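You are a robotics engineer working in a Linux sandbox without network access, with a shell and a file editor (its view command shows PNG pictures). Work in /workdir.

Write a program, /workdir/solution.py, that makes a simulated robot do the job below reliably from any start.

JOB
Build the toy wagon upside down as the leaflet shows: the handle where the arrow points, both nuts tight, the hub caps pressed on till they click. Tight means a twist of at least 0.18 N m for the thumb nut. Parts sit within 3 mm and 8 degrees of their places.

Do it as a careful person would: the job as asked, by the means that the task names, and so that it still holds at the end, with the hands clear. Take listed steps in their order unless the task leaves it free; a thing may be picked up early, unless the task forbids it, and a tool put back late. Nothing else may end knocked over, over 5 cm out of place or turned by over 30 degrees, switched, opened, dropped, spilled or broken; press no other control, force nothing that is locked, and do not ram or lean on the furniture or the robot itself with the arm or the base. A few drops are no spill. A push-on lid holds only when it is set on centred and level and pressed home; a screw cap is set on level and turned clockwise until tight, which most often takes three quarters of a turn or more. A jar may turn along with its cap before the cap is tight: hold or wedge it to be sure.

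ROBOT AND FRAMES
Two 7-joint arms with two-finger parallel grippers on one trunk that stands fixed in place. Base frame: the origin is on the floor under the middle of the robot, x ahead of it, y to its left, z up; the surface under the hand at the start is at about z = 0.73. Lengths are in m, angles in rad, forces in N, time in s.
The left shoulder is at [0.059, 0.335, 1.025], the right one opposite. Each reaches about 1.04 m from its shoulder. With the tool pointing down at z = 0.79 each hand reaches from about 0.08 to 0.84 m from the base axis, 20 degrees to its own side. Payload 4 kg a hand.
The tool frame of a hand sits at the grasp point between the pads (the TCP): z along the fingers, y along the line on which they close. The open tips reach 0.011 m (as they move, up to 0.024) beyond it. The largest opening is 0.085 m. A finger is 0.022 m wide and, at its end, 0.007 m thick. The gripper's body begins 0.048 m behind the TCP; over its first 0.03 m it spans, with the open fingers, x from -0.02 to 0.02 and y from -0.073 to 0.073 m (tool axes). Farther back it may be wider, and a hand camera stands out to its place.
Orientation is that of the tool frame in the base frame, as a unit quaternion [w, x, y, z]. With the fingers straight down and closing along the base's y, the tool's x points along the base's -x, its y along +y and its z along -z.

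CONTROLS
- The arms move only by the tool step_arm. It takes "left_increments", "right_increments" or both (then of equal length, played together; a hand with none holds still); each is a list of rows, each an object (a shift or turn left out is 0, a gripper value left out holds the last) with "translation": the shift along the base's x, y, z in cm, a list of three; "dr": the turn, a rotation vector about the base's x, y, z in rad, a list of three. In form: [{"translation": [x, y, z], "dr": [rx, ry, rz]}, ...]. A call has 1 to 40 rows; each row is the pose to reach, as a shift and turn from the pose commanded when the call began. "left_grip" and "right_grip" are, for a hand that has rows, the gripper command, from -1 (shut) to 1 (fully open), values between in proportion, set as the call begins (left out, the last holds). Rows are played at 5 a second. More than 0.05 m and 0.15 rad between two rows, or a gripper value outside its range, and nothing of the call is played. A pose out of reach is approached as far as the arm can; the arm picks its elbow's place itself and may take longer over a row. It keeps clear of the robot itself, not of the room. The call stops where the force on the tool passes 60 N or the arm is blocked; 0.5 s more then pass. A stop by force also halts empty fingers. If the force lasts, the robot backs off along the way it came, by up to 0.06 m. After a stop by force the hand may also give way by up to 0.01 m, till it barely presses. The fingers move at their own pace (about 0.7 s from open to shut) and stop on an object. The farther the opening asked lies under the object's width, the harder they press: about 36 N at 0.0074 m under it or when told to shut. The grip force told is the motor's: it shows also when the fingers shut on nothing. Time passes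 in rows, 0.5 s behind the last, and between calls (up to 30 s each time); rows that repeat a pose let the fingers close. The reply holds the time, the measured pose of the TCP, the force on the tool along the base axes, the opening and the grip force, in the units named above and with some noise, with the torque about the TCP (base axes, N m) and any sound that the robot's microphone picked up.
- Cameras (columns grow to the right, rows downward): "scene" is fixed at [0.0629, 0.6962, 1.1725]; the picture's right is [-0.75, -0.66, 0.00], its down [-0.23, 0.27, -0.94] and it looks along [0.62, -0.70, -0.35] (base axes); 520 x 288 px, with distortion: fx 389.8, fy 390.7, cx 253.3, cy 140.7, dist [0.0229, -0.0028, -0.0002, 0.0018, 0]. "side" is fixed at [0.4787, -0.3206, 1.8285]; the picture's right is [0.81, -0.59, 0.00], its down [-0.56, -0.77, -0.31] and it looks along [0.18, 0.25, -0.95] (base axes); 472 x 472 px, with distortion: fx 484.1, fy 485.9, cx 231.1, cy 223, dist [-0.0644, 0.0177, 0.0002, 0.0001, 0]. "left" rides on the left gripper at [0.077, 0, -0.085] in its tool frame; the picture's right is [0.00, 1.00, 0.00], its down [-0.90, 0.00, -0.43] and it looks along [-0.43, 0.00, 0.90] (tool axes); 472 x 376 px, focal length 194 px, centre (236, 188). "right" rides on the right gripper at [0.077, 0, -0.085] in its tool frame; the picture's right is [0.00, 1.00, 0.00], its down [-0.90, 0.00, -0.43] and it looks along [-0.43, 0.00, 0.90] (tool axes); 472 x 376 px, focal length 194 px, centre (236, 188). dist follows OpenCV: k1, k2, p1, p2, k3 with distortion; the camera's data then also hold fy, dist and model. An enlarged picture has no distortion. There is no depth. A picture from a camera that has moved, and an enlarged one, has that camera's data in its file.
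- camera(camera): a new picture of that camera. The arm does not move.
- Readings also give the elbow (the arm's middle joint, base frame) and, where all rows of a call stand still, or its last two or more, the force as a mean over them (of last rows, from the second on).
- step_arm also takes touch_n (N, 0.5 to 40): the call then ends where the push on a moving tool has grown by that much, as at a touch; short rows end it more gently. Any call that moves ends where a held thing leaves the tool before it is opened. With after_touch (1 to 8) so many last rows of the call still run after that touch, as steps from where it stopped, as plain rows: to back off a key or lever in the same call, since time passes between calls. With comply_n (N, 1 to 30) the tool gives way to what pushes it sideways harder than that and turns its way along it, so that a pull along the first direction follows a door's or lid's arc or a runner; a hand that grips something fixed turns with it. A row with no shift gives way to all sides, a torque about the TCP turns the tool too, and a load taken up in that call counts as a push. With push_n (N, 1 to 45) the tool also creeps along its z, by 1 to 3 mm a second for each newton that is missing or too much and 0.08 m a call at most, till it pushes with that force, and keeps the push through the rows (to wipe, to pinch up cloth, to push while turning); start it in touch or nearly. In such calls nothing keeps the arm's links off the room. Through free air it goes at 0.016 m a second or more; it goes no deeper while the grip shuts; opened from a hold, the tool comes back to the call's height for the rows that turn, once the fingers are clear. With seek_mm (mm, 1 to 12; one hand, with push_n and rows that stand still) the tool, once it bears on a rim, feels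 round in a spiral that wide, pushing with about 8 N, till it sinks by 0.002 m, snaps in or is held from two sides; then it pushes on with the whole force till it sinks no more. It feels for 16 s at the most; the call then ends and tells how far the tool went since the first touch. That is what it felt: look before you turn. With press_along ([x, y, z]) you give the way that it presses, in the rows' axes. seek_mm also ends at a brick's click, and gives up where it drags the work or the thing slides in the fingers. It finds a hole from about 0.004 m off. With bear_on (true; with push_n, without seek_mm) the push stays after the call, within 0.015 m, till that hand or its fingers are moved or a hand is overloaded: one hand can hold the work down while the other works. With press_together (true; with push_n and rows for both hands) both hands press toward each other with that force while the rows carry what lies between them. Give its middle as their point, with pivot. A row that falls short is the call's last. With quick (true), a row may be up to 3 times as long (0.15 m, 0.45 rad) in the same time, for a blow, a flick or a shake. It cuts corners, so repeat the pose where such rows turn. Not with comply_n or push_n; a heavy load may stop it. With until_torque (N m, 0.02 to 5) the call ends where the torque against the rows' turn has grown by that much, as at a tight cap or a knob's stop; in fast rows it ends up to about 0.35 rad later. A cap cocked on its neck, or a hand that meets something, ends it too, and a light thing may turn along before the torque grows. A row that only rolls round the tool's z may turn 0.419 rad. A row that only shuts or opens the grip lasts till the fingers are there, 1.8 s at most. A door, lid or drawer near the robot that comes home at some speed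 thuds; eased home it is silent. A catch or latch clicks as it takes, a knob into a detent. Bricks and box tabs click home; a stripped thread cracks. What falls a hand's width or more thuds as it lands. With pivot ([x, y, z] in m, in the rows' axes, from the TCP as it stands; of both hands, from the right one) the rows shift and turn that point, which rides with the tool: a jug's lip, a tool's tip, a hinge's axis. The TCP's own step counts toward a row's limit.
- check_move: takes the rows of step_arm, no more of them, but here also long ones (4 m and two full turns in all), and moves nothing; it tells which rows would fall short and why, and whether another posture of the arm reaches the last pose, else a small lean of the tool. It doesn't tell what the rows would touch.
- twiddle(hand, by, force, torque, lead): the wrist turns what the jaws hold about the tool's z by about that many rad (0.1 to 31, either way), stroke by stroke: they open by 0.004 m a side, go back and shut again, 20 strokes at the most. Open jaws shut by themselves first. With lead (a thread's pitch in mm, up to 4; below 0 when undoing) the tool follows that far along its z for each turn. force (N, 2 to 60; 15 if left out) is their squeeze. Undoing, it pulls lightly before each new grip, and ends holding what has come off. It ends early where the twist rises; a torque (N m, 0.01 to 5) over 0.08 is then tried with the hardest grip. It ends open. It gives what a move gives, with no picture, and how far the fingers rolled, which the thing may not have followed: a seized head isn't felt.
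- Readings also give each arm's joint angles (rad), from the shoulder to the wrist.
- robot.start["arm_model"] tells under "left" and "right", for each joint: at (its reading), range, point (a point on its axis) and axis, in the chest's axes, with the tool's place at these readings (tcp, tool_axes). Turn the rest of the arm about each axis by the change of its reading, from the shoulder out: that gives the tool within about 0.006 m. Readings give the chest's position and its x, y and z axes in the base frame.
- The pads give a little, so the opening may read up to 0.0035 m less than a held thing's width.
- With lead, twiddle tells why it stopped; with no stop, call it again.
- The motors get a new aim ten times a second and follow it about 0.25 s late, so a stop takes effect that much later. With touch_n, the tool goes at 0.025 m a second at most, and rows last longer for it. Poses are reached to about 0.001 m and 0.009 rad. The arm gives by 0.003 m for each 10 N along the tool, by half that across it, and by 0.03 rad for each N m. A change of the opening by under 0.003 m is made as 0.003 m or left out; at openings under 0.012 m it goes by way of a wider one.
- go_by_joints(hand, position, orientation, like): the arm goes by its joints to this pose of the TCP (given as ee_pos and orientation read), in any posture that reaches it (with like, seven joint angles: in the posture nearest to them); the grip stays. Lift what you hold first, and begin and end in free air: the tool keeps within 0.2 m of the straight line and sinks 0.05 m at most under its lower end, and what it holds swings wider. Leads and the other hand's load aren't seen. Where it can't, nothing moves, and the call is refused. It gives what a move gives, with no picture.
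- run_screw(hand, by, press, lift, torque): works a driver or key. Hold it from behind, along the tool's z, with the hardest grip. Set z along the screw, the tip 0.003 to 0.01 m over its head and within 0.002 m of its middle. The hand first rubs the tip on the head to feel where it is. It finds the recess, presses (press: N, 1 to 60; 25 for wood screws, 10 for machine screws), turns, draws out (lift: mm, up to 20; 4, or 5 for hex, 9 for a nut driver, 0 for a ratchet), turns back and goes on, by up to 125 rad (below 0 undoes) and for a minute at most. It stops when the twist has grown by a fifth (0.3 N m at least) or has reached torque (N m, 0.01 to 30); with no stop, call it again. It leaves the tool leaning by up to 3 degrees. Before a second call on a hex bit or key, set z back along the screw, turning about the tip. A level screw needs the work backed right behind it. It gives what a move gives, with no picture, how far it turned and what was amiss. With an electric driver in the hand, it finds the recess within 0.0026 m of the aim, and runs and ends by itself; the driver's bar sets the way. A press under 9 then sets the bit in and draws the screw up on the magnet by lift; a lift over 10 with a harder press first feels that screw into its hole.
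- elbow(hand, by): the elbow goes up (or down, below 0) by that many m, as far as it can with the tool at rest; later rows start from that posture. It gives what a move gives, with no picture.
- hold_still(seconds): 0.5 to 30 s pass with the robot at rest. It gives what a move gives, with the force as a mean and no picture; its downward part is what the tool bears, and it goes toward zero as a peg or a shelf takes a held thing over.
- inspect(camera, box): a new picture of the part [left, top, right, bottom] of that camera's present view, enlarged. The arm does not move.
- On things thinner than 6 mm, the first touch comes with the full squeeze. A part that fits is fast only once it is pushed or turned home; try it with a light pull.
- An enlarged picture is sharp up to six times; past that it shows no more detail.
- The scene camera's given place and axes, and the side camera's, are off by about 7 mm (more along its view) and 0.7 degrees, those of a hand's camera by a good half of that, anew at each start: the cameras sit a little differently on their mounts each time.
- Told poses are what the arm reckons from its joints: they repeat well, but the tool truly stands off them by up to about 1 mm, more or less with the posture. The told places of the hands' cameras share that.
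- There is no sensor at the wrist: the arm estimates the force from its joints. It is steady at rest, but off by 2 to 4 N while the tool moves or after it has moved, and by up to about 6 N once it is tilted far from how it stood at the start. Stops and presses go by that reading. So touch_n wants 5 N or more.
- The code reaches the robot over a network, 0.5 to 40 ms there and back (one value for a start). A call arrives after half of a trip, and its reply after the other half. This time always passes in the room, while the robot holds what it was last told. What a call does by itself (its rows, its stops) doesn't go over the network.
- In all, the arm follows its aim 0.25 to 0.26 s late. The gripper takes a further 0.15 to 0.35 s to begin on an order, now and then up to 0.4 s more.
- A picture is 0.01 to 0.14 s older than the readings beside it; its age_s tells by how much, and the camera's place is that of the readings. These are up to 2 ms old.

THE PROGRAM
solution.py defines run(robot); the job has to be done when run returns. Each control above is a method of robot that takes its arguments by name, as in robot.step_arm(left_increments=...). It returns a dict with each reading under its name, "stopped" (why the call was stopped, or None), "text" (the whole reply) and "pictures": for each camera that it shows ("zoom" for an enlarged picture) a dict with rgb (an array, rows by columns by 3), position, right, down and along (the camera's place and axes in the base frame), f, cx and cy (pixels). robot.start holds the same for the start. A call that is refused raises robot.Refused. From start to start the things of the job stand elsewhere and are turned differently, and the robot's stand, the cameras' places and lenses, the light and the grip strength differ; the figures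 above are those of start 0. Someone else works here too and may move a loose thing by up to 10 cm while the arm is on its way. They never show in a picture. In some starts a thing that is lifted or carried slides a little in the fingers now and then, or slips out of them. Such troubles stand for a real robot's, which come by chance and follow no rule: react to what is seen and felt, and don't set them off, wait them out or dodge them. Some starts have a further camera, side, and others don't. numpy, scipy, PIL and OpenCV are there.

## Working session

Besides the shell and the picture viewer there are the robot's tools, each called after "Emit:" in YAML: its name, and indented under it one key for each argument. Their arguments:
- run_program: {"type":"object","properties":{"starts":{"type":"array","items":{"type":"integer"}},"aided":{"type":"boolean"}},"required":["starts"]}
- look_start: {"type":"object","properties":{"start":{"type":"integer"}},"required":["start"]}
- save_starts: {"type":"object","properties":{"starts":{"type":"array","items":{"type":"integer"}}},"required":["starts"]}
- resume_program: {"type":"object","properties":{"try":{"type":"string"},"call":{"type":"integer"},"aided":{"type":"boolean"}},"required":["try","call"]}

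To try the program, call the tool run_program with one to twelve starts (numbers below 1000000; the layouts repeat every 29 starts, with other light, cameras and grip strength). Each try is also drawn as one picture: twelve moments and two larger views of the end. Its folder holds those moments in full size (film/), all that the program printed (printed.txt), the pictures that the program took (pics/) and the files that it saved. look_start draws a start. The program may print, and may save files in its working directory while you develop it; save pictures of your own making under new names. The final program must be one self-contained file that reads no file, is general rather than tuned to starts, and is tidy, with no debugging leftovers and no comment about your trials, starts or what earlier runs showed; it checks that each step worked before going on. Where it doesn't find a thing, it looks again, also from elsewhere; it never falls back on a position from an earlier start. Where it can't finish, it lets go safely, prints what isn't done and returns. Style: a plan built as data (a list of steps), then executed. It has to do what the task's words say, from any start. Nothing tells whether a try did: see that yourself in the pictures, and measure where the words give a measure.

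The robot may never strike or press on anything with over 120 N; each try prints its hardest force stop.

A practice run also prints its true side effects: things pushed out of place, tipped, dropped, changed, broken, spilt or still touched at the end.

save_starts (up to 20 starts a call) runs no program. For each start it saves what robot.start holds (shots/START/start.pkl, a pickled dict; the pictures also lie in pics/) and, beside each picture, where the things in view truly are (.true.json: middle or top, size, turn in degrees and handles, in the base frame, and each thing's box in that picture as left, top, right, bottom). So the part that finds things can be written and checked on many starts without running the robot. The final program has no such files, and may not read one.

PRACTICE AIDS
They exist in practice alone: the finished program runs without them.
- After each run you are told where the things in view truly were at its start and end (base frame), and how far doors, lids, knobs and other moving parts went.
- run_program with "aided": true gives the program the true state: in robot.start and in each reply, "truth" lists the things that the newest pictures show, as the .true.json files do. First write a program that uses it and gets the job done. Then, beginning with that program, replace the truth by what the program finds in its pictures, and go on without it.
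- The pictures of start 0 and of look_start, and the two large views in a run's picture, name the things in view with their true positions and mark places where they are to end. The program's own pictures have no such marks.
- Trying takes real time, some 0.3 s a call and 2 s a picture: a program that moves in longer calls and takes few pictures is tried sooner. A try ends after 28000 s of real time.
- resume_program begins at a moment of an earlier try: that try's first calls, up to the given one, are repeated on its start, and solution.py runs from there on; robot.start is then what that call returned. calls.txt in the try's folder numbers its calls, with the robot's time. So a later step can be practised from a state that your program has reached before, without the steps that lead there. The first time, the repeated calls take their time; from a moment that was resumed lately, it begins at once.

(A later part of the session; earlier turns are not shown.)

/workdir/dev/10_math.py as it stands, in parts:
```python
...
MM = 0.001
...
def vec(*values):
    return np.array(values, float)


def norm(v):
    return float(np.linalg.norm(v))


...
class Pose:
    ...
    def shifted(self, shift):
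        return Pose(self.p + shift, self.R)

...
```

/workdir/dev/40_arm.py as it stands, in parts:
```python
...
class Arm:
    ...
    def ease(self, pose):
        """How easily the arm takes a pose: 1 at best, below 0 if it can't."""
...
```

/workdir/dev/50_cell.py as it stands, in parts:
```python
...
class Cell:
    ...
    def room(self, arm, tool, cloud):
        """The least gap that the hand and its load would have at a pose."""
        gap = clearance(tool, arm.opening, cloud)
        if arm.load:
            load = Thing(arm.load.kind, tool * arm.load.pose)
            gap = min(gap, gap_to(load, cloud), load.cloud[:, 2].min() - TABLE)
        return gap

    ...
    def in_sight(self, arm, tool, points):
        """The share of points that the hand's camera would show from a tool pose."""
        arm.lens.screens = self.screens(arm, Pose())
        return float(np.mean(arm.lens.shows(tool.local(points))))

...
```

```bash
cd /workdir && cat dev/50_cell.py dev/70_planner.py
```

```text
# ---------------------------------------------------------------- the work cell

ON_TABLE = vec(6 * MM, 6 * MM, 0.4 * MM, 0.004, 0.004, 0.1)   # how far off a thing on the table may be
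GOOD_FIT = 0.62                                               # least share of edge points that must agree


def gap_to(thing, cloud, enough=0.03):
    """The least gap between a thing and a cloud of points, up to enough."""
    near = cloud[np.linalg.norm(cloud - thing.middle, axis=1) < thing.kind.radius + enough]
    return min([box.distance(near).min() for box in thing.boxes if len(near)] + [enough])


class Cell:
    """The robot, and what it knows of the things on the table."""

    def __init__(self, robot):
        self.robot, self.readings = robot, robot.start
        self.arms = [Arm(self, name) for name in SIDES]
        self.bed = None
        self.things = []   # loose parts and fixtures
        self.fitted = []   # steps that are done

    def call(self, name, **arguments):
        self.readings = getattr(self.robot, name)(**arguments)
        return self.readings

    def other(self, arm):
        return self.arms[arm is self.arms[0]]

    def wagon(self):
        return [Thing(BED, self.bed)] + [Thing(step.kind, self.bed * step.slot) for step in self.fitted]

    def cloud(self, but=None):
        return np.concatenate([thing.cloud for thing in self.wagon() + self.things if thing is not but])

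    def room(self, arm, tool, cloud):
        """The least gap that the hand and its load would have at a pose."""
        gap = clearance(tool, arm.opening, cloud)
        if arm.load:
            load = Thing(arm.load.kind, tool * arm.load.pose)
            gap = min(gap, gap_to(load, cloud), load.cloud[:, 2].min() - TABLE)
        return gap

    def travel(self, arm, target):
        """Goes up, across and down to a pose, no higher than it takes to clear everything."""
        cloud, start = self.cloud(), arm.pose
        for height in np.arange(min(start.p[2], target.p[2]), 1.1, 0.01):
            up, over = (pose.shifted(max(height - pose.p[2], 0) * Z) for pose in (start, target))
            if all(self.room(arm, pose, cloud) > 10 * MM for pose in [up] + arm.path(up, over, 0.012)):
                break
        if up.p[2] > start.p[2]:
            arm.move(up, 0.1)
        arm.move(over)
        if over.p[2] > target.p[2]:
            arm.move(target, 0.1)

    def park(self, arm):
        if norm(arm.pose.p - arm.park.p) > 0.01:
            self.travel(arm, arm.park)
        arm.straighten()

    def screens(self, arm, tool):
        """What may hide things from the hand's camera."""
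        boxes = finger_boxes(arm.opening, 1.5 * MM) + [PALM]
        boxes += [box.grown(1.5 * MM) for box in arm.load.boxes] if arm.load else []
        return [box.moved(tool) for box in boxes]

    def in_sight(self, arm, tool, points):
        """The share of points that the hand's camera would show from a tool pose."""
        arm.lens.screens = self.screens(arm, Pose())
        return float(np.mean(arm.lens.shows(tool.local(points))))

    def picture(self, arm, points, margin):
        view = arm.look(points, margin=margin)
        view.screens = self.screens(arm, arm.pose)
        return view


def flat(pose):
    """The nearest pose that stands on the table."""
    return upright(vec(*pose.p[:2], TABLE), pose.yaw)


def outline_points(shape, pose):
    return pose.at(np.concatenate([edge.points for edge in shape(Z)]))


# Views of the arrow that tell a camera's mount error: heading, lean, up and side, for the left hand.
CALIBRATION = [(0.35, 0.3, 0.1, 0.45), (0.35, 0.0, 0.55, 0.45), (-0.8, 0.3, 0.55, -0.45),
               (-1.57, 0.7, 0.1, -0.45), (-2.4, 0.0, 0.1, -0.45), (-2.4, 0.0, 0.55, 0.0)]
APART = [vec(x, 0, z) for z in (0, 0.02, 0.04) for x in (0, -0.02, -0.04, -0.06)]


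def calibrate(cell, arm):
    """Finds how the hand's camera truly sits on its mount, from several views of the bed's arrow."""
    views, matches = [], []
    for heading, lean, up, side in CALIBRATION:
        tool = arm.aimed_at(cell.bed.at(DECK * Z), heading * arm.side, lean, 0.2, up, side * arm.side)
        tool = next((pose for pose in (tool.shifted(shift) for shift in APART)
                     if arm.ease(pose) > 0 and cell.room(arm, pose, cell.cloud()) > 20 * MM), None)
        if tool is None:
            continue
        cell.travel(arm, tool)
        view = cell.picture(arm, cell.bed.at(ARROW), 18 * MM)
        fit = fit_shape([view], bed_edges, cell.bed, vec(0.01, 0.01, 0.01, 0.02, 0.02, 0.05), 18 * MM)
        if fit.support > 0.7 and fit.count > 60:
            views.append(view)
            matches.append(match_edges(view, bed_edges, fit.pose, 3))
    if len(views) < 5:
        raise Trouble(f'the {arm.name} camera got too few views of the arrow')

    def bed_at(x):
        return cell.bed.nudged(vec(x[6], x[7], 0, 0, 0, x[8]))

    def errors(x):
        own = x[9:].reshape(-1, 4)   # each view's own small shift, and its glare
        return np.concatenate([misfit(view, match, bed_at(x), glare, view.told.nudged(x[:6]).shifted(shift)) * match.found
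                               for view, match, (*shift, glare) in zip(views, matches, own)]
                              + [0.7 * (own / vec(0.3 * MM, 0.3 * MM, 0.3 * MM, GLARE)).ravel()])

    x = least_squares(errors, np.zeros(9 + 4 * len(views)), x_scale='jac', loss='soft_l1').x
    if np.abs(x[9:].reshape(-1, 4)[:, :3]).max() > 1.2 * MM:
        raise Trouble('the bed moved while it was being looked at')
    arm.mount, arm.calibrated, cell.bed = x[:6], True, bed_at(x)


# ---------------------------------------------------------------- choosing grasps

# The tool's pose in a part's frame, the part's width there, and how little that hold is liked.
Hold = namedtuple('Hold', 'tool width cost fits')
# An arm takes a thing (posed as it is to be held) in a hold and brings it to a target pose.
Transfer = namedtuple('Transfer', 'score arm thing pose hold target')


def pinch(spot, lean, width, cost=0.0, heading=0.0, deeper=0.0, fits=True):
    """A hold that puts the lowest end of the fingers at a spot (mm); fits is False if it only serves to carry."""
    R = tool_axes(heading, lean)
    toe = vec(-PAD * np.clip(lean / 0.5, -1, 1), 0, tip_depth(width * MM) - deeper * MM)
    sunk = (PAD - abs(toe[0])) * abs(np.sin(lean))
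    return Hold(Pose(vec(*spot) * MM + sunk * Z - R @ toe, R), width * MM, cost, fits)


BOLT_HOLDS = [pinch((0, 0, 50), lean, 6, 0.3 * lean, k * np.pi / 6) for lean in (0.0, 0.4, 0.75) for k in range(12)]
HOLDS = {
    BEAM: [pinch((x, 0, 7), lean, 24, abs(lean - 0.74) + abs(x) / 60)
           for lean in (0.74, 0.45, 0.95, 0.0) for x in (0, -22, 22)],
    HANDLE: [pinch((42, 0, 1.2), lean, 24, abs(lean - 0.4)) for lean in (0.4, 0.65, 0.0)]
            + [pinch((x, 0, 1.2), lean, 24, 0.2, heading, fits=False)
               for x in (80, 110) for lean in (0.0, 0.74) for heading in (0, np.pi)]
            + [pinch((150, y * side, 1), lean, 11.5, 0.5, side * np.pi / 2, fits=False) for side in (1, -1)
               for lean, y in ((0.15, -29), (0.3, -31.5), (0.45, -33), (0.6, -30.5), (0.75, -26.5),
                               (0.3, 23), (0.5, 22), (0.75, 25))],
    WASHER: [pinch((0, 0, 0.2), lean, 22.6, abs(lean - 0.74)) for lean in (0.74, 0.62, 0.5, 0.9)],
    NUT: [pinch((0, 0, 4.5), 0.0, 27.6)] + [pinch((0, 0, 2), lean, 27.6, fits=False) for lean in (0.5, 0.8)],
    WHEEL: [pinch((0, 0, -11), -np.pi / 2, 58, deeper=10), pinch((0, 0, -7.5), 0.78, 58, 0.6, deeper=1)],
    CAP: [pinch((0, 0, 2), 0.78, 22), pinch((0, 0, 2), 0.5, 22, 0.3), pinch((0, 0, 1.5), 0.0, 22, fits=False)],
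}
CLEAR = 6 * MM        # how far each finger stands off a part before it is gripped
LEAD_IN = 13 * MM     # how far before its bolt or axle a part is lined up


def twins(kind, pose, flips=True):
    """All poses in which a part of this kind looks the same."""
    count = 24 if kind.drum is not None else 2 if kind is BEAM else 1
    sides = [pose] + [pose.nudged(vec(0, 0, 0, np.pi, 0, 0))] * (flips and kind is WHEEL)
    return [side.nudged(vec(0, 0, 0, 0, 0, 2 * np.pi * k / count)) for side in sides for k in range(count)]


def best_pose(arm, hold, poses, cloud, ways):
    """Of some poses of a part, the one that suits the arm best, with its score; the hand must also
    have room with the part shifted by each of ways."""
    rated = []
    for pose in poses:
        tool = pose * hold.tool
        ease = arm.ease(tool)
        if ease > 0:
            across = max(0, -arm.side * tool.p[1] - 0.06)
            rated.append((ease - abs(tool.y[2]) - 0.1 * abs(arm.wrist_joints(tool)[2]) - 4 * across, pose, tool))
    best = (-np.inf, None)
    for score, pose, tool in sorted(rated, key=lambda entry: -entry[0]):
        if score + 1 <= best[0]:
            break
        tools = [tool.shifted(way) for way in ways]
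        gap = min(clearance(t, hold.width + 2 * CLEAR, cloud) for t in tools)
        if gap > 1.5 * MM and all(arm.ease(t) > 0 for t in tools):
            best = max(best, (score + min(gap / (8 * MM), 1), pose), key=lambda entry: entry[0])
    return best


UPWARD = [h * Z for h in (0.0, 0.02, 0.045)]


def takes(cell, thing, arm, hold, cloud=None):
    """The best way for an arm to take a thing in a hold: its score, and the thing's pose for it."""
    return best_pose(arm, hold, twins(thing.kind, thing.pose), cell.cloud(thing) if cloud is None else cloud, UPWARD)


def fittings(cell, step):
    """The ways in which a step's part can be brought to its place: score, arm, hold and the part's pose."""
    slot = cell.bed * step.slot
    poses = twins(step.kind, slot.shifted(step.drop * slot.z), flips=False)
    ways = [t * (step.travel + LEAD_IN - step.drop) * slot.z for t in (0, 0.5, 1)]
    found = []
    for arm, hold in product(cell.arms, HOLDS[step.kind]):
        if hold.fits and step.side in (None, arm.name):
            score, pose = best_pose(arm, hold, poses, cell.cloud(), ways)
            if pose is not None:
                found.append((score - hold.cost, arm, hold, pose.shifted(-step.drop * slot.z)))
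    return found


def direct_transfer(cell, thing, ways):
    """The best transfer of a thing by one of these ways, or None."""
    transfers = []
    for score, arm, hold, target in ways:
        taking, pose = takes(cell, thing, arm, hold)
        if pose is not None:
            transfers.append(Transfer(score + taking - 10 * norm(thing.middle - target.p), arm, thing, pose, hold, target))
    return max(transfers, key=lambda transfer: transfer.score, default=None)


def resting_poses(kind, spot):
    """How a part can be set down with its middle over a spot."""
    yaws = np.arange(12) * np.pi / 6 if kind in (BEAM, HANDLE) else [0.0]
    poses = [upright(vec(*spot, TABLE - kind.boxes[0].low[2]), yaw) for yaw in yaws]
    return [pose.shifted(-pose.R[:, :2] @ kind.middle[:2]) for pose in poses]


SPOTS = [vec(x, side * y) for x in np.arange(0.53, 0.8, 0.03) for y in np.arange(0.14, 0.48, 0.03) for side in (1, -1)]


def staging_transfer(cell, thing, next_holds, keep_out):
    """A transfer that sets a thing down on a free spot nearby, where it can be taken in one of next_holds."""
    cloud = cell.cloud(thing)
    grasps = [(arm, hold, *takes(cell, thing, arm, hold, cloud)) for arm, hold in product(cell.arms, HOLDS[thing.kind])]
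    grasps = sorted([grasp for grasp in grasps if grasp[3] is not None], key=lambda g: g[1].cost - g[2])[:4]
    spots = sorted(SPOTS, key=lambda spot: norm(spot - thing.middle[:2])) if grasps else []
    for (room, least), spot in product(((35 * MM, 1.7), (20 * MM, 1.3), (12 * MM, 0.3)), spots):
        for rest in resting_poses(thing.kind, spot):
            there = Thing(thing.kind, rest)
            if there.cloud[:, 0].min() < TABLE_EDGE + 0.02 or gap_to(there, cloud, room) < room or intrudes(there, keep_out):
                continue
            for arm, hold, _, pose in grasps:
                score, target = best_pose(arm, hold, twins(thing.kind, rest), cloud, UPWARD)
                if score > least and any(takes(cell, there, *then, cloud)[0] > least for then in next_holds):
                    return Transfer(score, arm, thing, pose, hold, target)
    return None


def intrudes(thing, boxes):
    return any(box.distance(thing.cloud).min() < 0 for box in boxes)
```

```bash
cd /workdir && cat dev/80_skills.py dev/90_run.py
```

```text
# ---------------------------------------------------------------- handling parts

# How far a held part may be off, along and about the tool's axes: as gripped, and if it has slid.
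GRIPPED = vec(1.5 * MM, 0.7 * MM, 1.5 * MM, 0.006, 0.006, 0.006)
SLID = vec(6 * MM, 0.7 * MM, 6 * MM, 0.02, 0.2, 0.02)
HOVER = 45 * MM


def own_spread(kind, spread):
    """A round part's turn about its axis can't be seen, so it is not fitted."""
    return spread * (1, 1, 1, 1, 1, 1e-3) if kind.drum is not None else spread


def sight(cell, arm, thing, spread, shape=None, reach=4 * MM):
    """Fits a thing from the nearest place that shows it well, without turning the hand."""
    shape = shape or thing.kind.edges
    points, cloud, here = outline_points(shape, thing.pose), cell.cloud(), arm.pose
    best = (cell.in_sight(arm, here, points) + 0.1, None)
    for x, y, z in product((0, -0.04, 0.04, -0.08, 0.08), (0, -0.04, 0.04), (0, 0.025, 0.05)):
        tool = here.shifted(vec(x, y, z))
        score = cell.in_sight(arm, tool, points) - 3 * norm(vec(x, y, z))
        if score > best[0] and arm.ease(tool) > 0 and cell.room(arm, tool, cloud) > 8 * MM:
            best = (score, tool)
    if best[1] is not None:
        cell.travel(arm, best[1])
    view = cell.picture(arm, points, reach + 2 * MM)
    fit = fit_shape([view], shape, thing.pose, own_spread(thing.kind, spread), reach)
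    if fit.support < GOOD_FIT:
        raise Trouble(f'the {thing.kind.name} is not where it was seen')
    return fit.pose


def squared(pose, planned, tool):
    """A part's pose once closing fingers have centred it between them."""
    return pose.shifted((tool.p - planned.p) @ tool.y * tool.y)


def pick(cell, transfer):
    """Takes a thing in the planned hold and lifts it."""
    arm, thing, hold = transfer.arm, transfer.thing, transfer.hold
    arm.grip(min(hold.width + 2 * CLEAR + 8 * MM * (thing.kind is WHEEL), OPEN))
    cell.travel(arm, (transfer.pose * hold.tool).shifted(HOVER * Z))
    standing = abs(transfer.pose.z[2]) < 0.7
    spread = vec(0.4 * MM, 6 * MM, 6 * MM, 0.1, 0.02, 0.02) if standing else ON_TABLE
    pose = sight(cell, arm, Thing(thing.kind, transfer.pose), spread, reach=8 * MM)
    tool = pose * hold.tool
    if norm(arm.pose.p - tool.p - HOVER * Z) > 0.015:
        cell.travel(arm, tool.shifted(HOVER * Z))
    if arm.creep(tool.shifted((HOVER - 5 * MM) * Z), tool.shifted(4 * MM * Z)) or arm.creep(tool):
        raise Trouble(f'the fingers met something on the way to the {thing.kind.name}')
    arm.grip(0)
    if abs(arm.opening - hold.width + 1.5 * MM) > 4 * MM:
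        raise Trouble(f'the fingers did not close on the {thing.kind.name}')
    arm.load = Thing(thing.kind, arm.pose.inverse() * squared(pose, tool, arm.pose))
    cell.things.remove(thing)
    arm.move(arm.pose.shifted(20 * MM * Z), 0.05)


def check_load(cell, arm):
    """Looks how the part now sits in the fingers."""
    kind, tool = arm.load.kind, arm.pose
    if arm.opening < 4 * MM:
        arm.load = None
        raise Trouble(f'the {kind.name} slipped out of the fingers')
    pose, axes, arm.load = tool * arm.load.pose, arm.load.pose.R.T ** 2, None
    view = cell.picture(arm, outline_points(kind.edges, pose), 7 * MM)
    fit = None
    for spread, reach in ((GRIPPED, 2 * MM), (SLID, 7 * MM)):
        spread = np.sqrt(np.concatenate([axes @ spread[:3] ** 2, axes @ spread[3:] ** 2]))
        trial = fit_shape([view], kind.edges, pose, own_spread(kind, spread), reach)
        fit = trial if fit is None or trial.support > fit.support + 0.1 else fit
    arm.load = Thing(kind, tool.inverse() * fit.pose)
    if fit.support < GOOD_FIT:
        raise Trouble(f'the {kind.name} sits askew in the fingers')


def let_go(cell, arm, away=Z):
    """Opens the fingers a little and draws them clear."""
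    arm.grip(min(arm.opening + 2 * CLEAR + 2 * MM, OPEN))
    arm.load = None
    arm.move(arm.pose.shifted(35 * MM * away), 0.06)


def set_down(cell, arm, target):
    """Puts the held part on the table."""
    cell.travel(arm, (target * arm.load.pose.inverse()).shifted(25 * MM * Z))
    check_load(cell, arm)
    tool = target * arm.load.pose.inverse()
    arm.creep(tool.shifted(20 * MM * Z), tool, touch=6)
    cell.things.append(Thing(arm.load.kind, target))
    let_go(cell, arm)


def carry_out(cell, transfer):
    pick(cell, transfer)
    set_down(cell, transfer.arm, transfer.target)
    cell.park(transfer.arm)


# ---------------------------------------------------------------- bringing the bed within reach

WORKPLACE = upright(vec(0.598, -0.015, TABLE))


def bed_in_reach(bed):
    return norm(bed.p - WORKPLACE.p) < 15 * MM and abs(bed.yaw) < 0.1


def towed(bed, end):
    """The poses that the bed goes through when one bolt is drawn straight to its spot at the workplace."""
    bolt = BOLT_X[end] * X
    start, goal = bed.at(bolt), WORKPLACE.at(bolt)
    trail = -np.sign(bolt[0]) * 0.17 * X   # the point that follows the bolt like a trailer's axle
    poses = [bed]
    for spot in np.linspace(start, goal, int(norm(goal - start) / 0.01) + 2)[1:]:
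        yaw = bearing((spot - poses[-1].at(bolt + trail)) * np.sign(bolt[0]))
        poses.append(upright(spot, yaw) * Pose(-bolt))
    return poses


def tows(bed):
    """The bolts to draw, one after the other, to bring the bed to the workplace, each with the bed's way."""
    found = []
    while not bed_in_reach(bed) and len(found) < 4:
        off = {end: norm(bed.at(x * X) - WORKPLACE.at(x * X)) for end, x in BOLT_X.items()}
        end = 'rear' if off['rear'] > 0.02 and bed.at(BOLT_X['rear'] * X)[0] > 0.54 else max(off, key=off.get)
        found.append((end, towed(bed, end)))
        bed = found[-1][1][-1]
    return found


def slide_bed(cell, end):
    """Draws the bed by one of its bolts to the workplace."""
    bolt, cloud = BOLT_X[end] * X, np.concatenate([thing.cloud for thing in cell.things])
    options = []
    for arm, hold in product(cell.arms, BOLT_HOLDS):
        tools = [hold.tool.shifted(bed.at(bolt)) for bed in (cell.bed, WORKPLACE)]
        ease = min(arm.ease(tool.shifted(h * Z)) for tool in tools for h in (0, 0.07))
        if ease > 0 and min(clearance(tool, 0.03, cloud) for tool in arm.path(*tools, 0.02) + tools) > 10 * MM:
            options.append((ease - hold.cost - 0.2 * abs(arm.wrist_joints(tools[0])[2]), arm, hold))
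    if not options:
        raise Trouble('no hand can take the bed by a bolt')
    _, arm, hold = max(options, key=lambda option: option[0])
    arm.grip(0.03)
    cell.travel(arm, hold.tool.shifted(cell.bed.at(bolt) + 0.06 * Z))
    cell.bed = flat(sight(cell, arm, Thing(BED, cell.bed), ON_TABLE))
    arm.move(hold.tool.shifted(cell.bed.at(bolt) + 0.06 * Z))
    arm.move(hold.tool.shifted(cell.bed.at(bolt)), 0.06)
    arm.grip(0)
    arm.move(hold.tool.shifted(WORKPLACE.at(bolt)), 0.05)
    cell.bed = towed(cell.bed, end)[-1]
    let_go(cell, arm)
    cell.park(arm)


# ---------------------------------------------------------------- fitting parts

ON_WAGON = vec(3 * MM, 3 * MM, 0.7 * MM, 0.005, 0.005, 0.03)


def landmark(step):
    """The part of the wagon by which a step's part is lined up: its kind, its pose on the bed, and its shape."""
    if step.kind is WHEEL:
        return BEAM, Step(BEAM, step.end).slot, beam_edges, ON_WAGON
    if step.kind is CAP:
        return WHEEL, Step(WHEEL, step.end, step.side).slot, wheel_edges, vec(2 * MM, 3 * MM, 2 * MM, 0.03, 0.03, 0.03)
    return BED, Pose(), bed_edges, ON_TABLE


def line_up(cell, arm, step, slot):
    """Brings the held part just before its bolt or axle, and returns where its slot is as this camera sees it."""
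    def before(slot, lead=LEAD_IN):
        return slot.shifted((step.travel + lead) * slot.z) * arm.load.pose.inverse()

    cell.travel(arm, before(cell.bed * slot))
    kind, place, shape, spread = landmark(step)
    pose = sight(cell, arm, Thing(kind, cell.bed * place), spread, shape)
    if kind is WHEEL:
        seen = (cell.bed * slot).shifted(pose.p - cell.bed.at(place.p))
    else:
        seen = pose * place.inverse() * slot
    if norm(arm.pose.p - before(seen).p) > 0.015:
        cell.travel(arm, before(seen))
    check_load(cell, arm)
    arm.creep(before(seen, 6 * MM))
    return seen


def push_on(cell, arm, step, slot, short):
    """Slides the held part along its bolt or axle till it is short of its place by so much."""
    tool = slot.shifted(short * slot.z) * arm.load.pose.inverse()
    arm.creep(tool.shifted((step.travel + 2 * MM - short) * slot.z), tool, touch=6)
    left = (arm.pose.p - tool.p) @ slot.z
    if left > 2.5 * MM:
        arm.move(tool.shifted((step.travel + LEAD_IN - short) * slot.z), 0.05)
        raise Trouble(f'the {step} stuck {left / MM:.0f} mm short')


def slide_on(cell, arm, step, slot):
    push_on(cell, arm, step, slot, step.drop + 0.5 * MM * (step.kind is WHEEL))
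    let_go(cell, arm)


def screw_on(cell, arm, step, slot):
    tool = slot * arm.load.pose.inverse()
    arm.creep(tool.shifted((step.travel + 2 * MM) * Z), tool, touch=6, step=1.5 * MM)
    note('nut', mmv(arm.pose.p - tool.p))
    for k in range(3):
        arm.play([arm.pose.nudged(vec(0, 0, 0, 0, 0, 0.2 * i)) for i in range(1, 5)], push_n=6)
    for k in range(4):
        note(cell.call('twiddle', hand=arm.name, by=12, force=20, torque=0.25, lead=1.0)['text'][-400:])
        note('nut', mmv(arm.pose.p - tool.p))
    let_go(cell, arm)


def press_on(cell, arm, step, slot):
    raise NotImplementedError


SEATING = {BEAM: slide_on, HANDLE: slide_on, WASHER: slide_on, NUT: screw_on, WHEEL: slide_on, CAP: press_on}


def fit_part(cell, step):
    """Takes the handiest part for a step, if need be by way of a better spot, and fits it."""
    for _ in range(3):
        ways = fittings(cell, step)
        parts = [thing for thing in cell.things if thing.kind is step.kind]
        if not ways or not parts:
            raise Trouble(f'no {step.kind.name} is in sight' if ways else f'no hand can reach the place of the {step}')
        transfers = [t for t in (direct_transfer(cell, thing, ways) for thing in parts) if t]
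        transfer = max(transfers, key=lambda t: t.score, default=None)
        if transfer:
            break
        holds = [(arm, hold) for _, arm, hold, _ in ways]
        staging = next((t for t in (staging_transfer(cell, thing, holds, wagon_room(cell.bed)) for thing in parts) if t), None)
        if staging is None:
            raise Trouble(f'no hand can take the {step.kind.name}')
        carry_out(cell, staging)
        survey(cell)
    else:
        raise Trouble(f'the {step.kind.name} could not be taken the right way')
    arm, slot = transfer.arm, cell.bed.inverse() * transfer.target
    pick(cell, transfer)
    SEATING[step.kind](cell, arm, step, line_up(cell, arm, step, slot))
    cell.fitted.append(step)
    cell.park(arm)


def wagon_room(bed):
    """The space that the finished wagon and the hands at its axles need."""
    return [mm_box((-125, -125, -5), (125, 125, 100)).moved(bed), mm_box((0, -50, -5), (235, 50, 100)).moved(bed)]


# ---------------------------------------------------------------- the job

def clear_way(cell):
    """Moves aside what lies where the bed has to go."""
    sweep = [BED.boxes[0].grown(12 * MM).moved(pose) for _, way in tows(cell.bed) for pose in way]
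    for _ in range(8):
        room = sweep + wagon_room(WORKPLACE)
        thing = next((t for t in cell.things if t.kind in HOLDS and intrudes(t, room if t.kind in (NUT, CAP) else sweep)), None)
        if thing is None:
            return
        holds = [(arm, HOLDS[thing.kind][0]) for arm in cell.arms if arm.side * thing.middle[1] >= 0]
        transfer = staging_transfer(cell, thing, holds, room)
        if transfer is None:
            raise Trouble(f'a {thing.kind.name} is in the way of the bed')
        carry_out(cell, transfer)
        survey(cell)


def prepare(cell):
    for arm in cell.arms:
        if not arm.calibrated:
            calibrate(cell, arm)
            cell.park(arm)
            survey(cell)
    for _ in range(4):
        if bed_in_reach(cell.bed):
            return
        clear_way(cell)
        slide_bed(cell, tows(cell.bed)[0][0])
        survey(cell)


def run(robot):
    cell = Cell(robot)
    for arm in cell.arms:
        if cell.bed is None:
            arm.move(arm.park)
            arm.straighten()
    for step in PLAN:
        for _ in range(3):
            try:
                if step not in cell.fitted:
                    survey(cell)
                    prepare(cell)
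                    fit_part(cell, step)
            except Trouble:
                if any(arm.load for arm in cell.arms):
                    raise
```

```bash
cd /workdir && cat dev/harness.py build.py show.sh fv.py mock.py /tmp/plan.py mont.py
```

```text
# ================================================================ development harness
import pickle, time, traceback, sys, os
np.set_printoptions(precision=1, suppress=True, linewidth=220)
_H = dict(calls=0, fits=[], t0=time.time(), truth={}, checkpoints=[], surveys=[], cell=None, cpu0=time.process_time())
def note(*a):
    with open('out.txt', 'a') as f: f.write(' '.join(str(x) for x in a) + '\n')
def mmv(v): return np.round(np.asarray(v) * 1000, 1)
def swivel(r, h):
    w, x, y, z = r[h + '_orientation']; P = Pose(r[h + '_ee_pos'], Rotation.from_quat([x, y, z, w]).as_matrix()); S = vec(.059, .335 * SIDES[h], 1.025)
    u = unit(P.p - WRIST * P.z - S); e = np.array(r[h + '_elbow']) - S; out = unit(np.cross(Z, u)); up = np.cross(u, out); q = r[h + '_joint angles']
    _H.setdefault('joints', []).append((_H['calls'], h, q, P.p, P.R))
    return 'sw %.1f q %.1f %.1f %.1f' % (np.arctan2(e @ out * SIDES[h], e @ up), *q[4:])
class Spy:
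    def __init__(s, r): s._r = r; s.start = r.start; s.Refused = r.Refused
    def __getattr__(s, name):
        def f(**k):
            _H['calls'] += 1
            r = getattr(s._r, name)(**k)
            if r.get('truth') is not None: _H['last_truth'] = r['truth']
            if 'left_ee_pos' in r:
                hs = [h for h in SIDES if h + '_increments' in k or k.get('hand') == h] or list(SIDES)
                extra = {a: b for a, b in r.items() if a not in STD and 'allow' not in a and 'mean' not in a and not a.startswith('stopped')}
                opts = {a: (np.round(b, 2) if isinstance(b, (float, list)) else b) for a, b in k.items() if 'incr' not in a}
                fr = sys._getframe(1); names = []
                while fr and len(names) < 6: names.append(fr.f_code.co_name); fr = fr.f_back
                who = next((n for n in names if n not in ('call', 'play', 'move', 'creep', 'grip', 'wrapped')), '')
                for h in hs:
                    note(f"  #{_H['calls']} {r['time']:.0f}s {who} {name if name != 'step_arm' else len(k[h + '_increments'])} {h[0]}", mmv(r[h + '_ee_pos']), 'F', np.array(r[h + '_ft_force']),
                         'Tz %.2f' % r[h + '_ft_torque'][2] if name == 'twiddle' or 'push_n' in k or 'until_torque' in k else '', swivel(r, h), 'w %.1f/%.0f' % (1000 * r[h + '_grip_width'], r[h + '_gripper_force']), opts or '', r['stopped'] or '', extra or '')
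            return r
        return f
STD = {'time', 'text', 'stopped', 'pictures', 'truth', 'chest position', 'chest axes'} | {f'{h}_{k}' for h in SIDES for k in ('ee_pos', 'orientation', 'ft_force', 'ft_torque', 'grip_width', 'gripper_force', 'joint angles', 'elbow')}
def pack(view):
    return dict(jpg=cv2.imencode('.png', np.clip(view.rgb, 0, 255).round().astype('u1'))[1], f=view.f, centre=view.centre, told=(view.told.p, view.told.R), camera=(view.camera.p, view.camera.R),
                screens=[(b.low, b.high, b.pose.p, b.pose.R) for b in view.screens])
_fit_shape = fit_shape
def fit_shape(views, shape, prior, spread, reach=4 * MM, spins=(0.0,)):
    fit = _fit_shape(views, shape, prior, spread, reach, spins)
    fr = sys._getframe(1); names = []
    while fr and len(names) < 6: names.append(fr.f_code.co_name); fr = fr.f_back
    if 'survey' in names: return fit
    who = next((n for n in names if n not in ('locate', 'sight', 'wrapped')), '')
    _H['fits'].append(dict(view=pack(views[0]), shape=shape.__name__, prior=(prior.p, prior.R), pose=(fit.pose.p, fit.pose.R), spread=spread, reach=reach, spins=spins, support=fit.support, who=who, call=_H['calls'], truth=_H.get('last_truth')))
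    note(f"  fit{len(_H['fits']) - 1} {who} {shape.__name__} sup {fit.support:.2f} n {fit.count} at", mmv(fit.pose.p), 'd', mmv(fit.pose.p - prior.p), 'dr', np.degrees(rotvec(fit.pose.R @ prior.R.T)))
    return fit
def traced(name, show=lambda *a, **k: ''):
    fn = globals()[name]
    def wrapped(*a, **k):
        note(f"{name} {show(*a, **k)} [#{_H['calls']} cpu {time.process_time() - _H['cpu0']:.0f} real {time.time() - _H['t0']:.0f}]")
        try: return fn(*a, **k)
        except Trouble as e:
            if not getattr(e, 'noted', 0): note('TROUBLE', name, e); e.noted = 1
            raise
    globals()[name] = wrapped
def show_transfer(cell, t):
    a = lambda p: np.round(t.arm.attitude(p * t.hold.tool), 2).tolist()
    return f"{t.arm.name} {t.thing.kind.name} {mmv(t.pose.p)} {a(t.pose)} -> {mmv(t.target.p)} {a(t.target)} score {t.score:.2f}"
def checkpoint(cell, step):
    _H['cell'] = cell
    _H['checkpoints'].append(dict(call=_H['calls'], step=str(step), mounts=[a.mount.tolist() for a in cell.arms], gains=[a.gain.tolist() for a in cell.arms], cal=[a.calibrated for a in cell.arms], homes=[a.home.tolist() for a in cell.arms],
                                  bed=[*cell.bed.p.tolist(), cell.bed.yaw], fitted=[PLAN.index(s) for s in cell.fitted], fixtures=[(t.kind.name, t.pose.p.tolist(), t.pose.yaw) for t in cell.things if t.kind not in HOLDS]))
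    return step
def truth_things(T):
    out = []
    for t in T:
        c, yaw, n = np.array(t['centre']), np.radians(t['yaw']), t['name']
        foot = vec(c[0], c[1], t['foot_top_z'][0])
        if n == 'wagon bed': out.append(Thing(BED, upright(foot, wrap(yaw + np.pi / 2))))
        if n == 'axle beam': out.append(Thing(BEAM, upright(foot, yaw)))
        if n == 'wagon handle': out.append(Thing(HANDLE, upright(foot - 0.0717 * level(yaw + np.pi / 2), yaw + np.pi / 2)))
        if n == 'thick washer': out.append(Thing(WASHER, upright(foot)))
        if n == 'thumb nut': out.append(Thing(NUT, upright(foot)))
        if n == 'hub cap': out.append(Thing(CAP, upright(foot)))
        if n == 'wagon wheel':
            z = level(yaw + np.pi / 2)
            out.append(Thing(WHEEL, Pose(c, np.stack([Z, np.cross(z, Z), z], axis=1)) if t['tilt'] > 45 else upright(c)))
    return out
def truth_survey(cell):
    found = []
    for arm in cell.arms:
        cell.park(arm) if cell.bed else None
        left = 56 if arm.side < 0 else 126
        v = arm.look(box=[left, 0, left + 290, 231]); T = _H['last_truth']
        _H['surveys'].append(dict(view=pack(v), arm=arm.name, truth=T, fitted=[PLAN.index(s) for s in cell.fitted]))
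        found += [t for t in truth_things(T) if not any(t.kind is o.kind and norm(t.pose.p - o.pose.p) < .003 for o in found)]
    cell.bed = next(t.pose for t in found if t.kind is BED)
    note('  truth on wagon', [(t.kind.name, mmv(cell.bed.local(t.pose.p)).tolist()) for t in found if t.kind is not BED and t.pose.p[2] > .765], 'bed', mmv(cell.bed.p), round(np.degrees(cell.bed.yaw)))
    fixtures = [t for t in cell.things if t.kind not in HOLDS]
    if not fixtures:
        for kind, fix, side in ((WHEEL, RACK, 1), (WHEEL, RACK, -1), (WASHER, STAND, 0)):
            a, b = [t.pose.p for t in found if t.kind is kind and t.pose.p[1] * side >= 0]
            fixtures.append(Thing(fix, upright(vec(*(a + b)[:2] / 2, TABLE), bearing(b - a))))
    cell.things = fixtures + [t for t in found if t.kind is not BED and t.pose.p[2] < .768]
def restore(cell, c):
    for a, m, g, k in zip(cell.arms, c['mounts'], c['gains'], c['cal']): a.mount, a.gain, a.calibrated = np.array(m), np.array(g), k
    for a, q in zip(cell.arms, c['homes']): a.home = np.array(q)
    cell.bed = upright(c['bed'][:3], c['bed'][3]); cell.fitted = [PLAN[i] for i in c['fitted']]
    cell.things = [Thing(globals()[n.upper()], upright(p, y)) for n, p, y in c['fixtures']]
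_Cell = Cell
def Cell(robot):
    if RESUME:
        robot.start = dict(robot.start); robot.start['pictures'] = {h: robot.camera(camera=h)['pictures'][h] for h in SIDES}
        robot.start.update({k: v for k, v in robot.hold_still(seconds=0.5).items() if k != 'pictures'})
    cell = _H['cell'] = _Cell(robot)
    if RESUME: restore(cell, RESUME)
    return cell
_run = run
def run(robot):
    if RESUME: _H['calls'] = RESUME['call']
    try: (globals().get('experiment') or _run)(Spy(robot))
    except Exception: note(traceback.format_exc()); print(traceback.format_exc()[-150:])
    finally:
        note('END calls', _H['calls'], 'cpu %.0f real %.0f' % (time.process_time() - _H['cpu0'], time.time() - _H['t0']))
        pickle.dump({k: _H[k] for k in ('fits', 'checkpoints', 'surveys', 'joints')}, open('log.pkl', 'wb'))
if TRUTH_SURVEY: survey = truth_survey
traced('pick', show_transfer); traced('fit_part', checkpoint)
for _n in ('calibrate', 'slide_bed', 'set_down', 'line_up', 'survey'): traced(_n)
"""build.py [final] [truth] [resume=RUN:index] [exp=file]"""
import sys,glob,pickle
a=dict((x.split('=',1)+[1])[:2] for x in sys.argv[1:])
src=''.join(open(f).read() for f in sorted(glob.glob('/workdir/dev/[0-9][0-9]_*.py')))
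if 'final' not in a:
    res=None
    if 'resume' in a:
        run,i=a['resume'].split(':'); C=pickle.load(open(f'/workdir/runs/{run}/log.pkl','rb'))['checkpoints']
        res=C[int(i)] if i.lstrip('-').isdigit() else next(c for c in C if c['step']==i.replace('_',' '))
        print('resume',run,'call',res['call'],res['step'])
    src+=f"\n\nRESUME = {res!r}\nTRUTH_SURVEY = {'truth' in a}\n"+open('/workdir/dev/harness.py').read()
    if 'exp' in a: src+=open('/workdir/dev/'+a['exp']).read()
compile(src,'solution.py','exec')
open(a.get('out','/workdir/solution.py'),'w').write(src)
#!/bin/bash
# show.sh RUN FROM_PATTERN [lines]
awk -v p="$2" 'index($0,p){f=1} f' /workdir/runs/$1/out.txt | grep -v '^  File\|^    \|^Traceback' | sed 's/np.float64//g; s/left_grip/g/; s/right_grip/g/; s/  */ /g' | cut -c1-${4:-190} | head -${3:-60}
"""fv.py RUN idx,idx|a-b [cols] [scale]: sheet of fits -> /tmp/a.png"""
import sys,glob,pickle
sys.path.insert(0,'/workdir')
exec(''.join(open(f).read() for f in sorted(glob.glob('/workdir/dev/[0-9][0-9]_*.py'))))
from lg import sheet
np.set_printoptions(precision=2,suppress=True,linewidth=200)
def unpack(d):
    v=View.__new__(View); v.rgb=cv2.imdecode(d['jpg'],1).astype('f4'); v.f=d['f']; v.centre=d['centre']; v.size=vec(*v.rgb.shape[1::-1])
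    v.told=Pose(*d['told']); v.camera=Pose(*d['camera']); v.screens=[Box(a,b,Pose(p,R)) for a,b,p,R in d['screens']]; v.channels={}
    return v
def draw(im,v,shape,pose,col=(255,0,255),k=1):
    for e in shape(pose.local(v.camera.p)):
        px,n,s=edge_pixels(v,pose,e)
        for p in px[s]: cv2.circle(im,tuple(int(a) for a in ((p+.5)*k-.5)*16),14,col,-1,cv2.LINE_AA,4)
    return im
def rgb8(v): return np.clip(v.rgb,0,255).astype('u1').copy()
def loadlog(run): return pickle.load(open(f'/workdir/runs/{run}/log.pkl','rb'))
def idxs(s): return [i for p in s.split(',') for i in (range(int(p.split('-')[0]),int(p.split('-')[1])+1) if '-' in p else [int(p)])]
if __name__=='__main__':
    F=loadlog(sys.argv[1])['fits']; I=[i for i in idxs(sys.argv[2]) if i<len(F)]; ims=[]
    for i in I:
        v=unpack(F[i]['view']); ims.append(draw(rgb8(v),v,globals()[F[i]['shape']],Pose(*F[i]['pose'])))
    sheet(ims,'/tmp/a.png',int(sys.argv[3]) if len(sys.argv)>3 else 4,[f"{i} {F[i]['who']} {F[i]['support']:.2f}" for i in I],float(sys.argv[4]) if len(sys.argv)>4 else 1)
"""Kinematic mock: checks the planner on saved layouts."""
import sys,glob,json,pickle,time
sys.path.insert(0,'/workdir')
exec(''.join(open(f).read() for f in sorted(glob.glob('/workdir/dev/[0-9][0-9]_*.py'))))
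H=open('/workdir/dev/harness.py').read()
exec(H[H.index('def truth_things'):H.index('def truth_survey')])
np.set_printoptions(precision=2,suppress=True,linewidth=200)
def layout(s):
    T={}
    for f in glob.glob(f'/workdir/shots/{s}/pics/*.true.json'):
        for t in json.load(open(f))['things']: T[(t['name'],tuple(t['centre']))]=t
    found=truth_things(T.values()); fx=[]
    for kind, fix, side in ((WHEEL, RACK, 1), (WHEEL, RACK, -1), (WASHER, STAND, 0)):
        P=[t.pose.p for t in found if t.kind is kind and t.pose.p[1] * side >= 0]
        if len(P)==2: a,b=P; fx.append(Thing(fix, upright(vec(*(a + b)[:2] / 2, TABLE), bearing(b - a))))
    return next(t.pose for t in found if t.kind is BED), fx+[t for t in found if t.kind is not BED]
class Robot:
    def __init__(s,n):
        s.start=pickle.load(open(f'/workdir/shots/{n}/start.pkl','rb')); s.r=dict(s.start); s.r['stopped']=None; s.calls=0; s.rows=0; s.worst=1; s.width=0.02
    def step_arm(s,**k):
        s.calls+=1
        for arm in s.cell.arms:
            h=arm.name
            if h+'_increments' in k:
                p0=arm.pose; s.rows+=len(k[h+'_increments'])
                for row in k[h+'_increments']:
                    P=Pose(p0.p+np.array(row['translation'])/100,turn(row['dr'])@p0.R)
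                    d=norm(P.p-WRIST*P.z-arm.shoulder)
                    w=arm.wrist_joints(P)
                    if arm.home is not None and (abs(w[0])>2.3 or w[1]<.15 or abs(w[2])>2.8): print('   WRIST',h,np.round(w,2),P.p,arm.attitude(P)); 
                    if d>0.733: print('   OUT OF REACH',h,round(d,3),P.p,arm.attitude(P)); break
                s.r[h+'_ee_pos']=P.p; q=Rotation.from_matrix(P.R).as_quat(); s.r[h+'_orientation']=[q[3],*q[:3]]
            if h+'_grip' in k: s.r[h+'_grip_width']=(k[h+'_grip']+1)/2*OPEN or s.width
        return dict(s.r)
def mock_cell(n):
    r=Robot(n); cell=r.cell=Cell(r); cell.bed,cell.things=layout(n)
    cell.picture=lambda *a: None
    globals()['fit_shape']=lambda v,s,prior,*a: Fit(prior,1,100)
    for arm in cell.arms: arm.move(arm.park); arm.straighten()
    return cell
exec(open('/workdir/mock.py').read())
def survey(cell): pass
_pick=pick
def pick(cell,t):
    cell.robot.width=t.hold.width; a=lambda p: np.round(t.arm.attitude(p * t.hold.tool), 2).tolist()
    if V or t.target.p[2]<.76 or t.score<MINS: print(f"   {t.arm.name} {t.thing.kind.name} {t.pose.p*1000//1} {a(t.pose)} -> {t.target.p*1000//1} {a(t.target)} score {t.score:.2f}")
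    _pick(cell,t)
SEATING[NUT]=SEATING[CAP]=slide_on
V='v' in sys.argv; MINS=-0.5
for n in [int(a) for a in sys.argv[1:] if a.isdigit()] or range(20):
    t0=time.time(); cell=mock_cell(n); print(n,'bed',cell.bed.p,round(cell.bed.yaw,2))
    for a in cell.arms: a.calibrated=True
    try:
        for step in PLAN:
            prepare(cell); fit_part(cell,step)
    except Trouble as e: print('  TROUBLE',step,e)
    print('  calls',cell.robot.calls,'rows',cell.robot.rows,'cpu %.0f'%(time.time()-t0))
import sys
from PIL import Image, ImageDraw
def mont(files,out,cols=3,scale=1.0,label=True):
    ims=[Image.open(f).convert('RGB') for f in files]
    ims=[i.resize((int(i.width*scale),int(i.height*scale)),Image.LANCZOS) for i in ims]
    w=max(i.width for i in ims);h=max(i.height for i in ims)
    rows=(len(ims)+cols-1)//cols
    M=Image.new('RGB',(w*cols,h*rows))
    for k,i in enumerate(ims):
        if label: ImageDraw.Draw(i).text((3,3),'/'.join(files[k].split('/')[-3:]),fill=(255,255,0))
        M.paste(i,(w*(k%cols),h*(k//cols)))
    M.save(out)
if __name__=='__main__':
    mont(sys.argv[4:],sys.argv[1],int(sys.argv[2]),float(sys.argv[3]))
```

View /workdir/start0/pics/000_side.png

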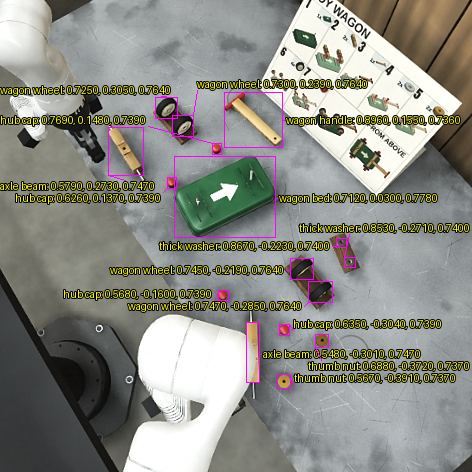

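```bash
cd /workdir && ./show.sh 011_start16 'fit_part front handle' 70 && ls runs/011_start16 runs/011_start16/film | head -40; cat lg.py; tail -3 runs/011_start16/calls.txt
```

```text
fit_part front handle [#114 cpu 4 real 161]
pick left handle [824.2 137.4 730. ] [-0.05, 0.5, -0.0] -> [650.7 285.8 730. ] [-1.05, 0.5, -0.0] score 1.86 [#114 cpu 5 real 162]
 #115 187s pick 6 l [ 549.6 300.5 1040. ] F [-1. -1.4 -2. ] sw -0.0 q 0.0 0.7 -0.1 w 23.5/0 {'g': (-0.45)} 
 #116 190s travel 11 l [852.1 286.3 802.4] F [-3.1 -1.7 -2.2] sw -0.0 q -0.1 0.6 0.0 w 23.5/0 
 fit23 pick handle_edges sup 1.00 n 111 at [823.5 138.8 730. ] d [-0.8 1.4 -0. ] dr [-0.1 0. 0.4]
 #118 193s pick 13 l [850.2 287.2 761.8] F [-0.6 -0.5 -2.3] sw -0.0 q -0.1 0.5 0.0 w 23.5/0 {'touch_n': (8.0)} 
 #119 194s pick 3 l [850.6 288.6 757.5] F [-1.7 -0.6 -2.8] sw -0.0 q -0.1 0.5 0.0 w 23.5/0 {'touch_n': (8.0)} 
 #120 197s pick 6 l [850.5 288.6 757.4] F [-1.7 -0.7 -2.8] sw -0.0 q -0.1 0.5 0.1 w 11.9/38 {'g': (-1.0)} 
 #121 198s pick 4 l [850.4 288.4 777.7] F [-1.7 -0.4 -2.1] sw -0.0 q -0.1 0.5 0.0 w 11.9/38 
set_down [#121 cpu 5 real 173]
 #122 200s travel 5 l [850. 288.2 838.3] F [-1.5 0.3 -2.7] sw -0.0 q -0.1 0.6 0.0 w 11.9/38 
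 #123 202s travel 11 l [790.9 342.9 837.6] F [-0.6 -2.8 -0.9] sw 0.5 q 0.0 1.1 1.2 w 11.9/38 
 #124 204s travel 4 l [790.2 343. 782.2] F [-0.9 -0.6 -1. ] sw 0.5 q 0.0 1.0 1.3 w 11.9/38 
 fit24 check_load handle_edges sup 0.93 n 59 at [650.8 284.3 754.5] d [ 0.5 -0.9 0. ] dr [ 0.1 -0.1 -0.1]
 fit25 check_load handle_edges sup 0.93 n 57 at [651. 284.1 756.1] d [ 0.6 -1.1 1.6] dr [5.1 2.7 0.1]
 #126 206s set_down 9 l [790.6 344.7 757.3] F [-1.3 -1.8 -1.1] sw 0.5 q 0.0 1.0 1.3 w 11.9/37 {'touch_n': 6} 
 #127 208s let_go 6 l [790.6 344.7 757.4] F [-1.2 -1.7 -1. ] sw 0.5 q 0.0 1.0 1.3 w 25.5/0 {'g': (-0.39)} 
 #128 210s let_go 4 l [790.5 344.5 792.5] F [ 0.2 -1.6 -1.9] sw 0.5 q 0.0 1.0 1.3 w 25.5/0 
 #129 212s travel 11 l [ 550.2 300.9 1040.3] F [-1.4 -0.8 -1. ] sw -0.0 q 0.0 0.7 -0.1 w 25.5/0 
survey [#129 cpu 5 real 186]
 truth on wagon [('beam', [69.3, -0.0, 40.0]), ('beam', [-70.3, 0.1, 40.0])] bed [598. -10. 730.] 5
pick left handle [650.9 285.2 730. ] [0.52, 0.4, -0.0] -> [667.7 -3.9 800. ] [0.09, 0.4, -0.0] score 0.29 [#131 cpu 6 real 187]
 #132 214s pick 6 l [ 550.2 300.9 1040.2] F [-1.4 -0.8 -0.9] sw -0.0 q 0.0 0.7 -0.1 w 36.5/0 {'g': (-0.15)} 
 #133 217s travel 8 l [686.1 304.8 802.3] F [-1.1 -0.8 -1.8] sw -0.2 q 0.1 0.5 -0.7 w 36.5/0 
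 fit26 pick handle_edges sup 0.99 n 137 at [651.3 285.8 730.3] d [0.4 0.7 0.3] dr [ 0.1 -0.2 0.3]
 #135 220s pick 13 l [686.8 307.1 762.5] F [ 0.7 -0.5 -1.8] sw -0.2 q 0.0 0.4 -0.7 w 36.5/0 {'touch_n': (8.0)} 
 #136 221s pick 3 l [685.5 306.2 757.5] F [ 0.7 0.1 -0.1] sw -0.2 q 0.0 0.4 -0.7 w 36.5/0 {'touch_n': (8.0)} 
 #137 223s pick 6 l [686.1 305.2 757.5] F [ 0.4 -0.4 -1.6] sw -0.2 q 0.0 0.4 -0.8 w 24.1/37 {'g': (-1.0)} 
 #138 224s pick 4 l [685.8 305.3 777.6] F [-1.3 -0.6 -2. ] sw -0.2 q 0.0 0.4 -0.7 w 24.1/38 
line_up [#138 cpu 6 real 196]
 #139 226s travel 4 l [686.1 305.6 817.7] F [-0.6 -0.6 -3.3] sw -0.2 q 0.0 0.5 -0.7 w 24.1/38 
 #140 228s travel 9 l [707.1 -0.8 866.7] F [-1.8 -1.6 -1.5] sw -0.2 q 0.1 0.8 -0.7 w 24.1/38 
 fit27 line_up bed_edges sup 0.00 n 0 at [598. -10. 730.] d [0. 0. 0.] dr [0. 0. 0.]
TROUBLE line_up the bed is not where it was seen
<run_path>.Trouble: the bed is not where it was seen

END calls 141 cpu 6 real 200
runs/011_start16:
calls.txt
film
film.png
log.pkl
out.txt
pics
printed.txt
solution.py

runs/011_start16/film:
00_0s.png
01_20s.png
02_33s.png
03_55s.png
04_73s.png
05_87s.png
06_105s.png
07_120s.png
08_142s.png
09_172s.png
10_194s.png
11_229s.png
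import pickle,sys,numpy as np
from PIL import Image,ImageDraw
def sheet(ims,out,cols=4,labels=None,scale=1):
    ims=[Image.fromarray(np.asarray(i).astype(np.uint8)) for i in ims]
    if scale!=1: ims=[i.resize((int(i.width*scale),int(i.height*scale)),Image.LANCZOS) for i in ims]
    w=max(i.width for i in ims);h=max(i.height for i in ims)
    M=Image.new('RGB',(w*min(cols,len(ims)),h*((len(ims)+cols-1)//cols)))
    for k,i in enumerate(ims):
        if labels: ImageDraw.Draw(i).text((3,3),str(labels[k]),fill=(255,255,0),stroke_width=1,stroke_fill=(0,0,0))
        M.paste(i,(w*(k%cols),h*(k//cols)))
    M.save(out)
if __name__=='__main__':
    L=pickle.load(open(sys.argv[1]+'/log.pkl','rb')); idx=[int(a) for a in sys.argv[2].split(',')] if len(sys.argv)>2 else None
    if idx is None: print([(i,e['tag']) for i,e in enumerate(L)])
    else: sheet([L[i]['pic']['rgb'] for i in idx],'/tmp/a.png',int(sys.argv[3]) if len(sys.argv)>3 else 4,[f"{i} {L[i]['tag']}" for i in idx],float(sys.argv[4]) if len(sys.argv)>4 else 1)
139 226.0 s step_arm
140 228.5 s step_arm
141 228.6 s inspect
```

```bash
cd /workdir && python3 - <<'E'
import re
p='dev/80_skills.py'; s=open(p).read()
s=s.replace("""    for x, y, z in product((0, -0.04, 0.04, -0.08, 0.08), (0, -0.04, 0.04), (0, 0.025, 0.05)):
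        tool = here.shifted(vec(x, y, z))
        score = cell.in_sight(arm, tool, points) - 3 * norm(vec(x, y, z))
        if score > best[0] and arm.ease(tool) > 0 and cell.room(arm, tool, cloud) > 8 * MM:
            best = (score, tool)
""","""    for shift in ASIDE:
        if best[0] > 1 - 3 * norm(shift):
            break
        tool = here.shifted(shift)
        score = cell.in_sight(arm, tool, points) - 3 * norm(shift)
        if score > best[0] and arm.ease(tool) > 0 and cell.room(arm, tool, cloud) > 8 * MM:
            best = (score, tool)
""")
s=s.replace("HOVER = 45 * MM\n","HOVER = 45 * MM\nASIDE = sorted((0.03 * vec(*steps) for steps in product(range(-4, 5), range(-4, 5), range(3))), key=norm)\n")
open(p,'w').write(s)
E
python3 build.py truth resume=011_start16:front_handle
```

```text
resume 011_start16 call 114 front handle
```

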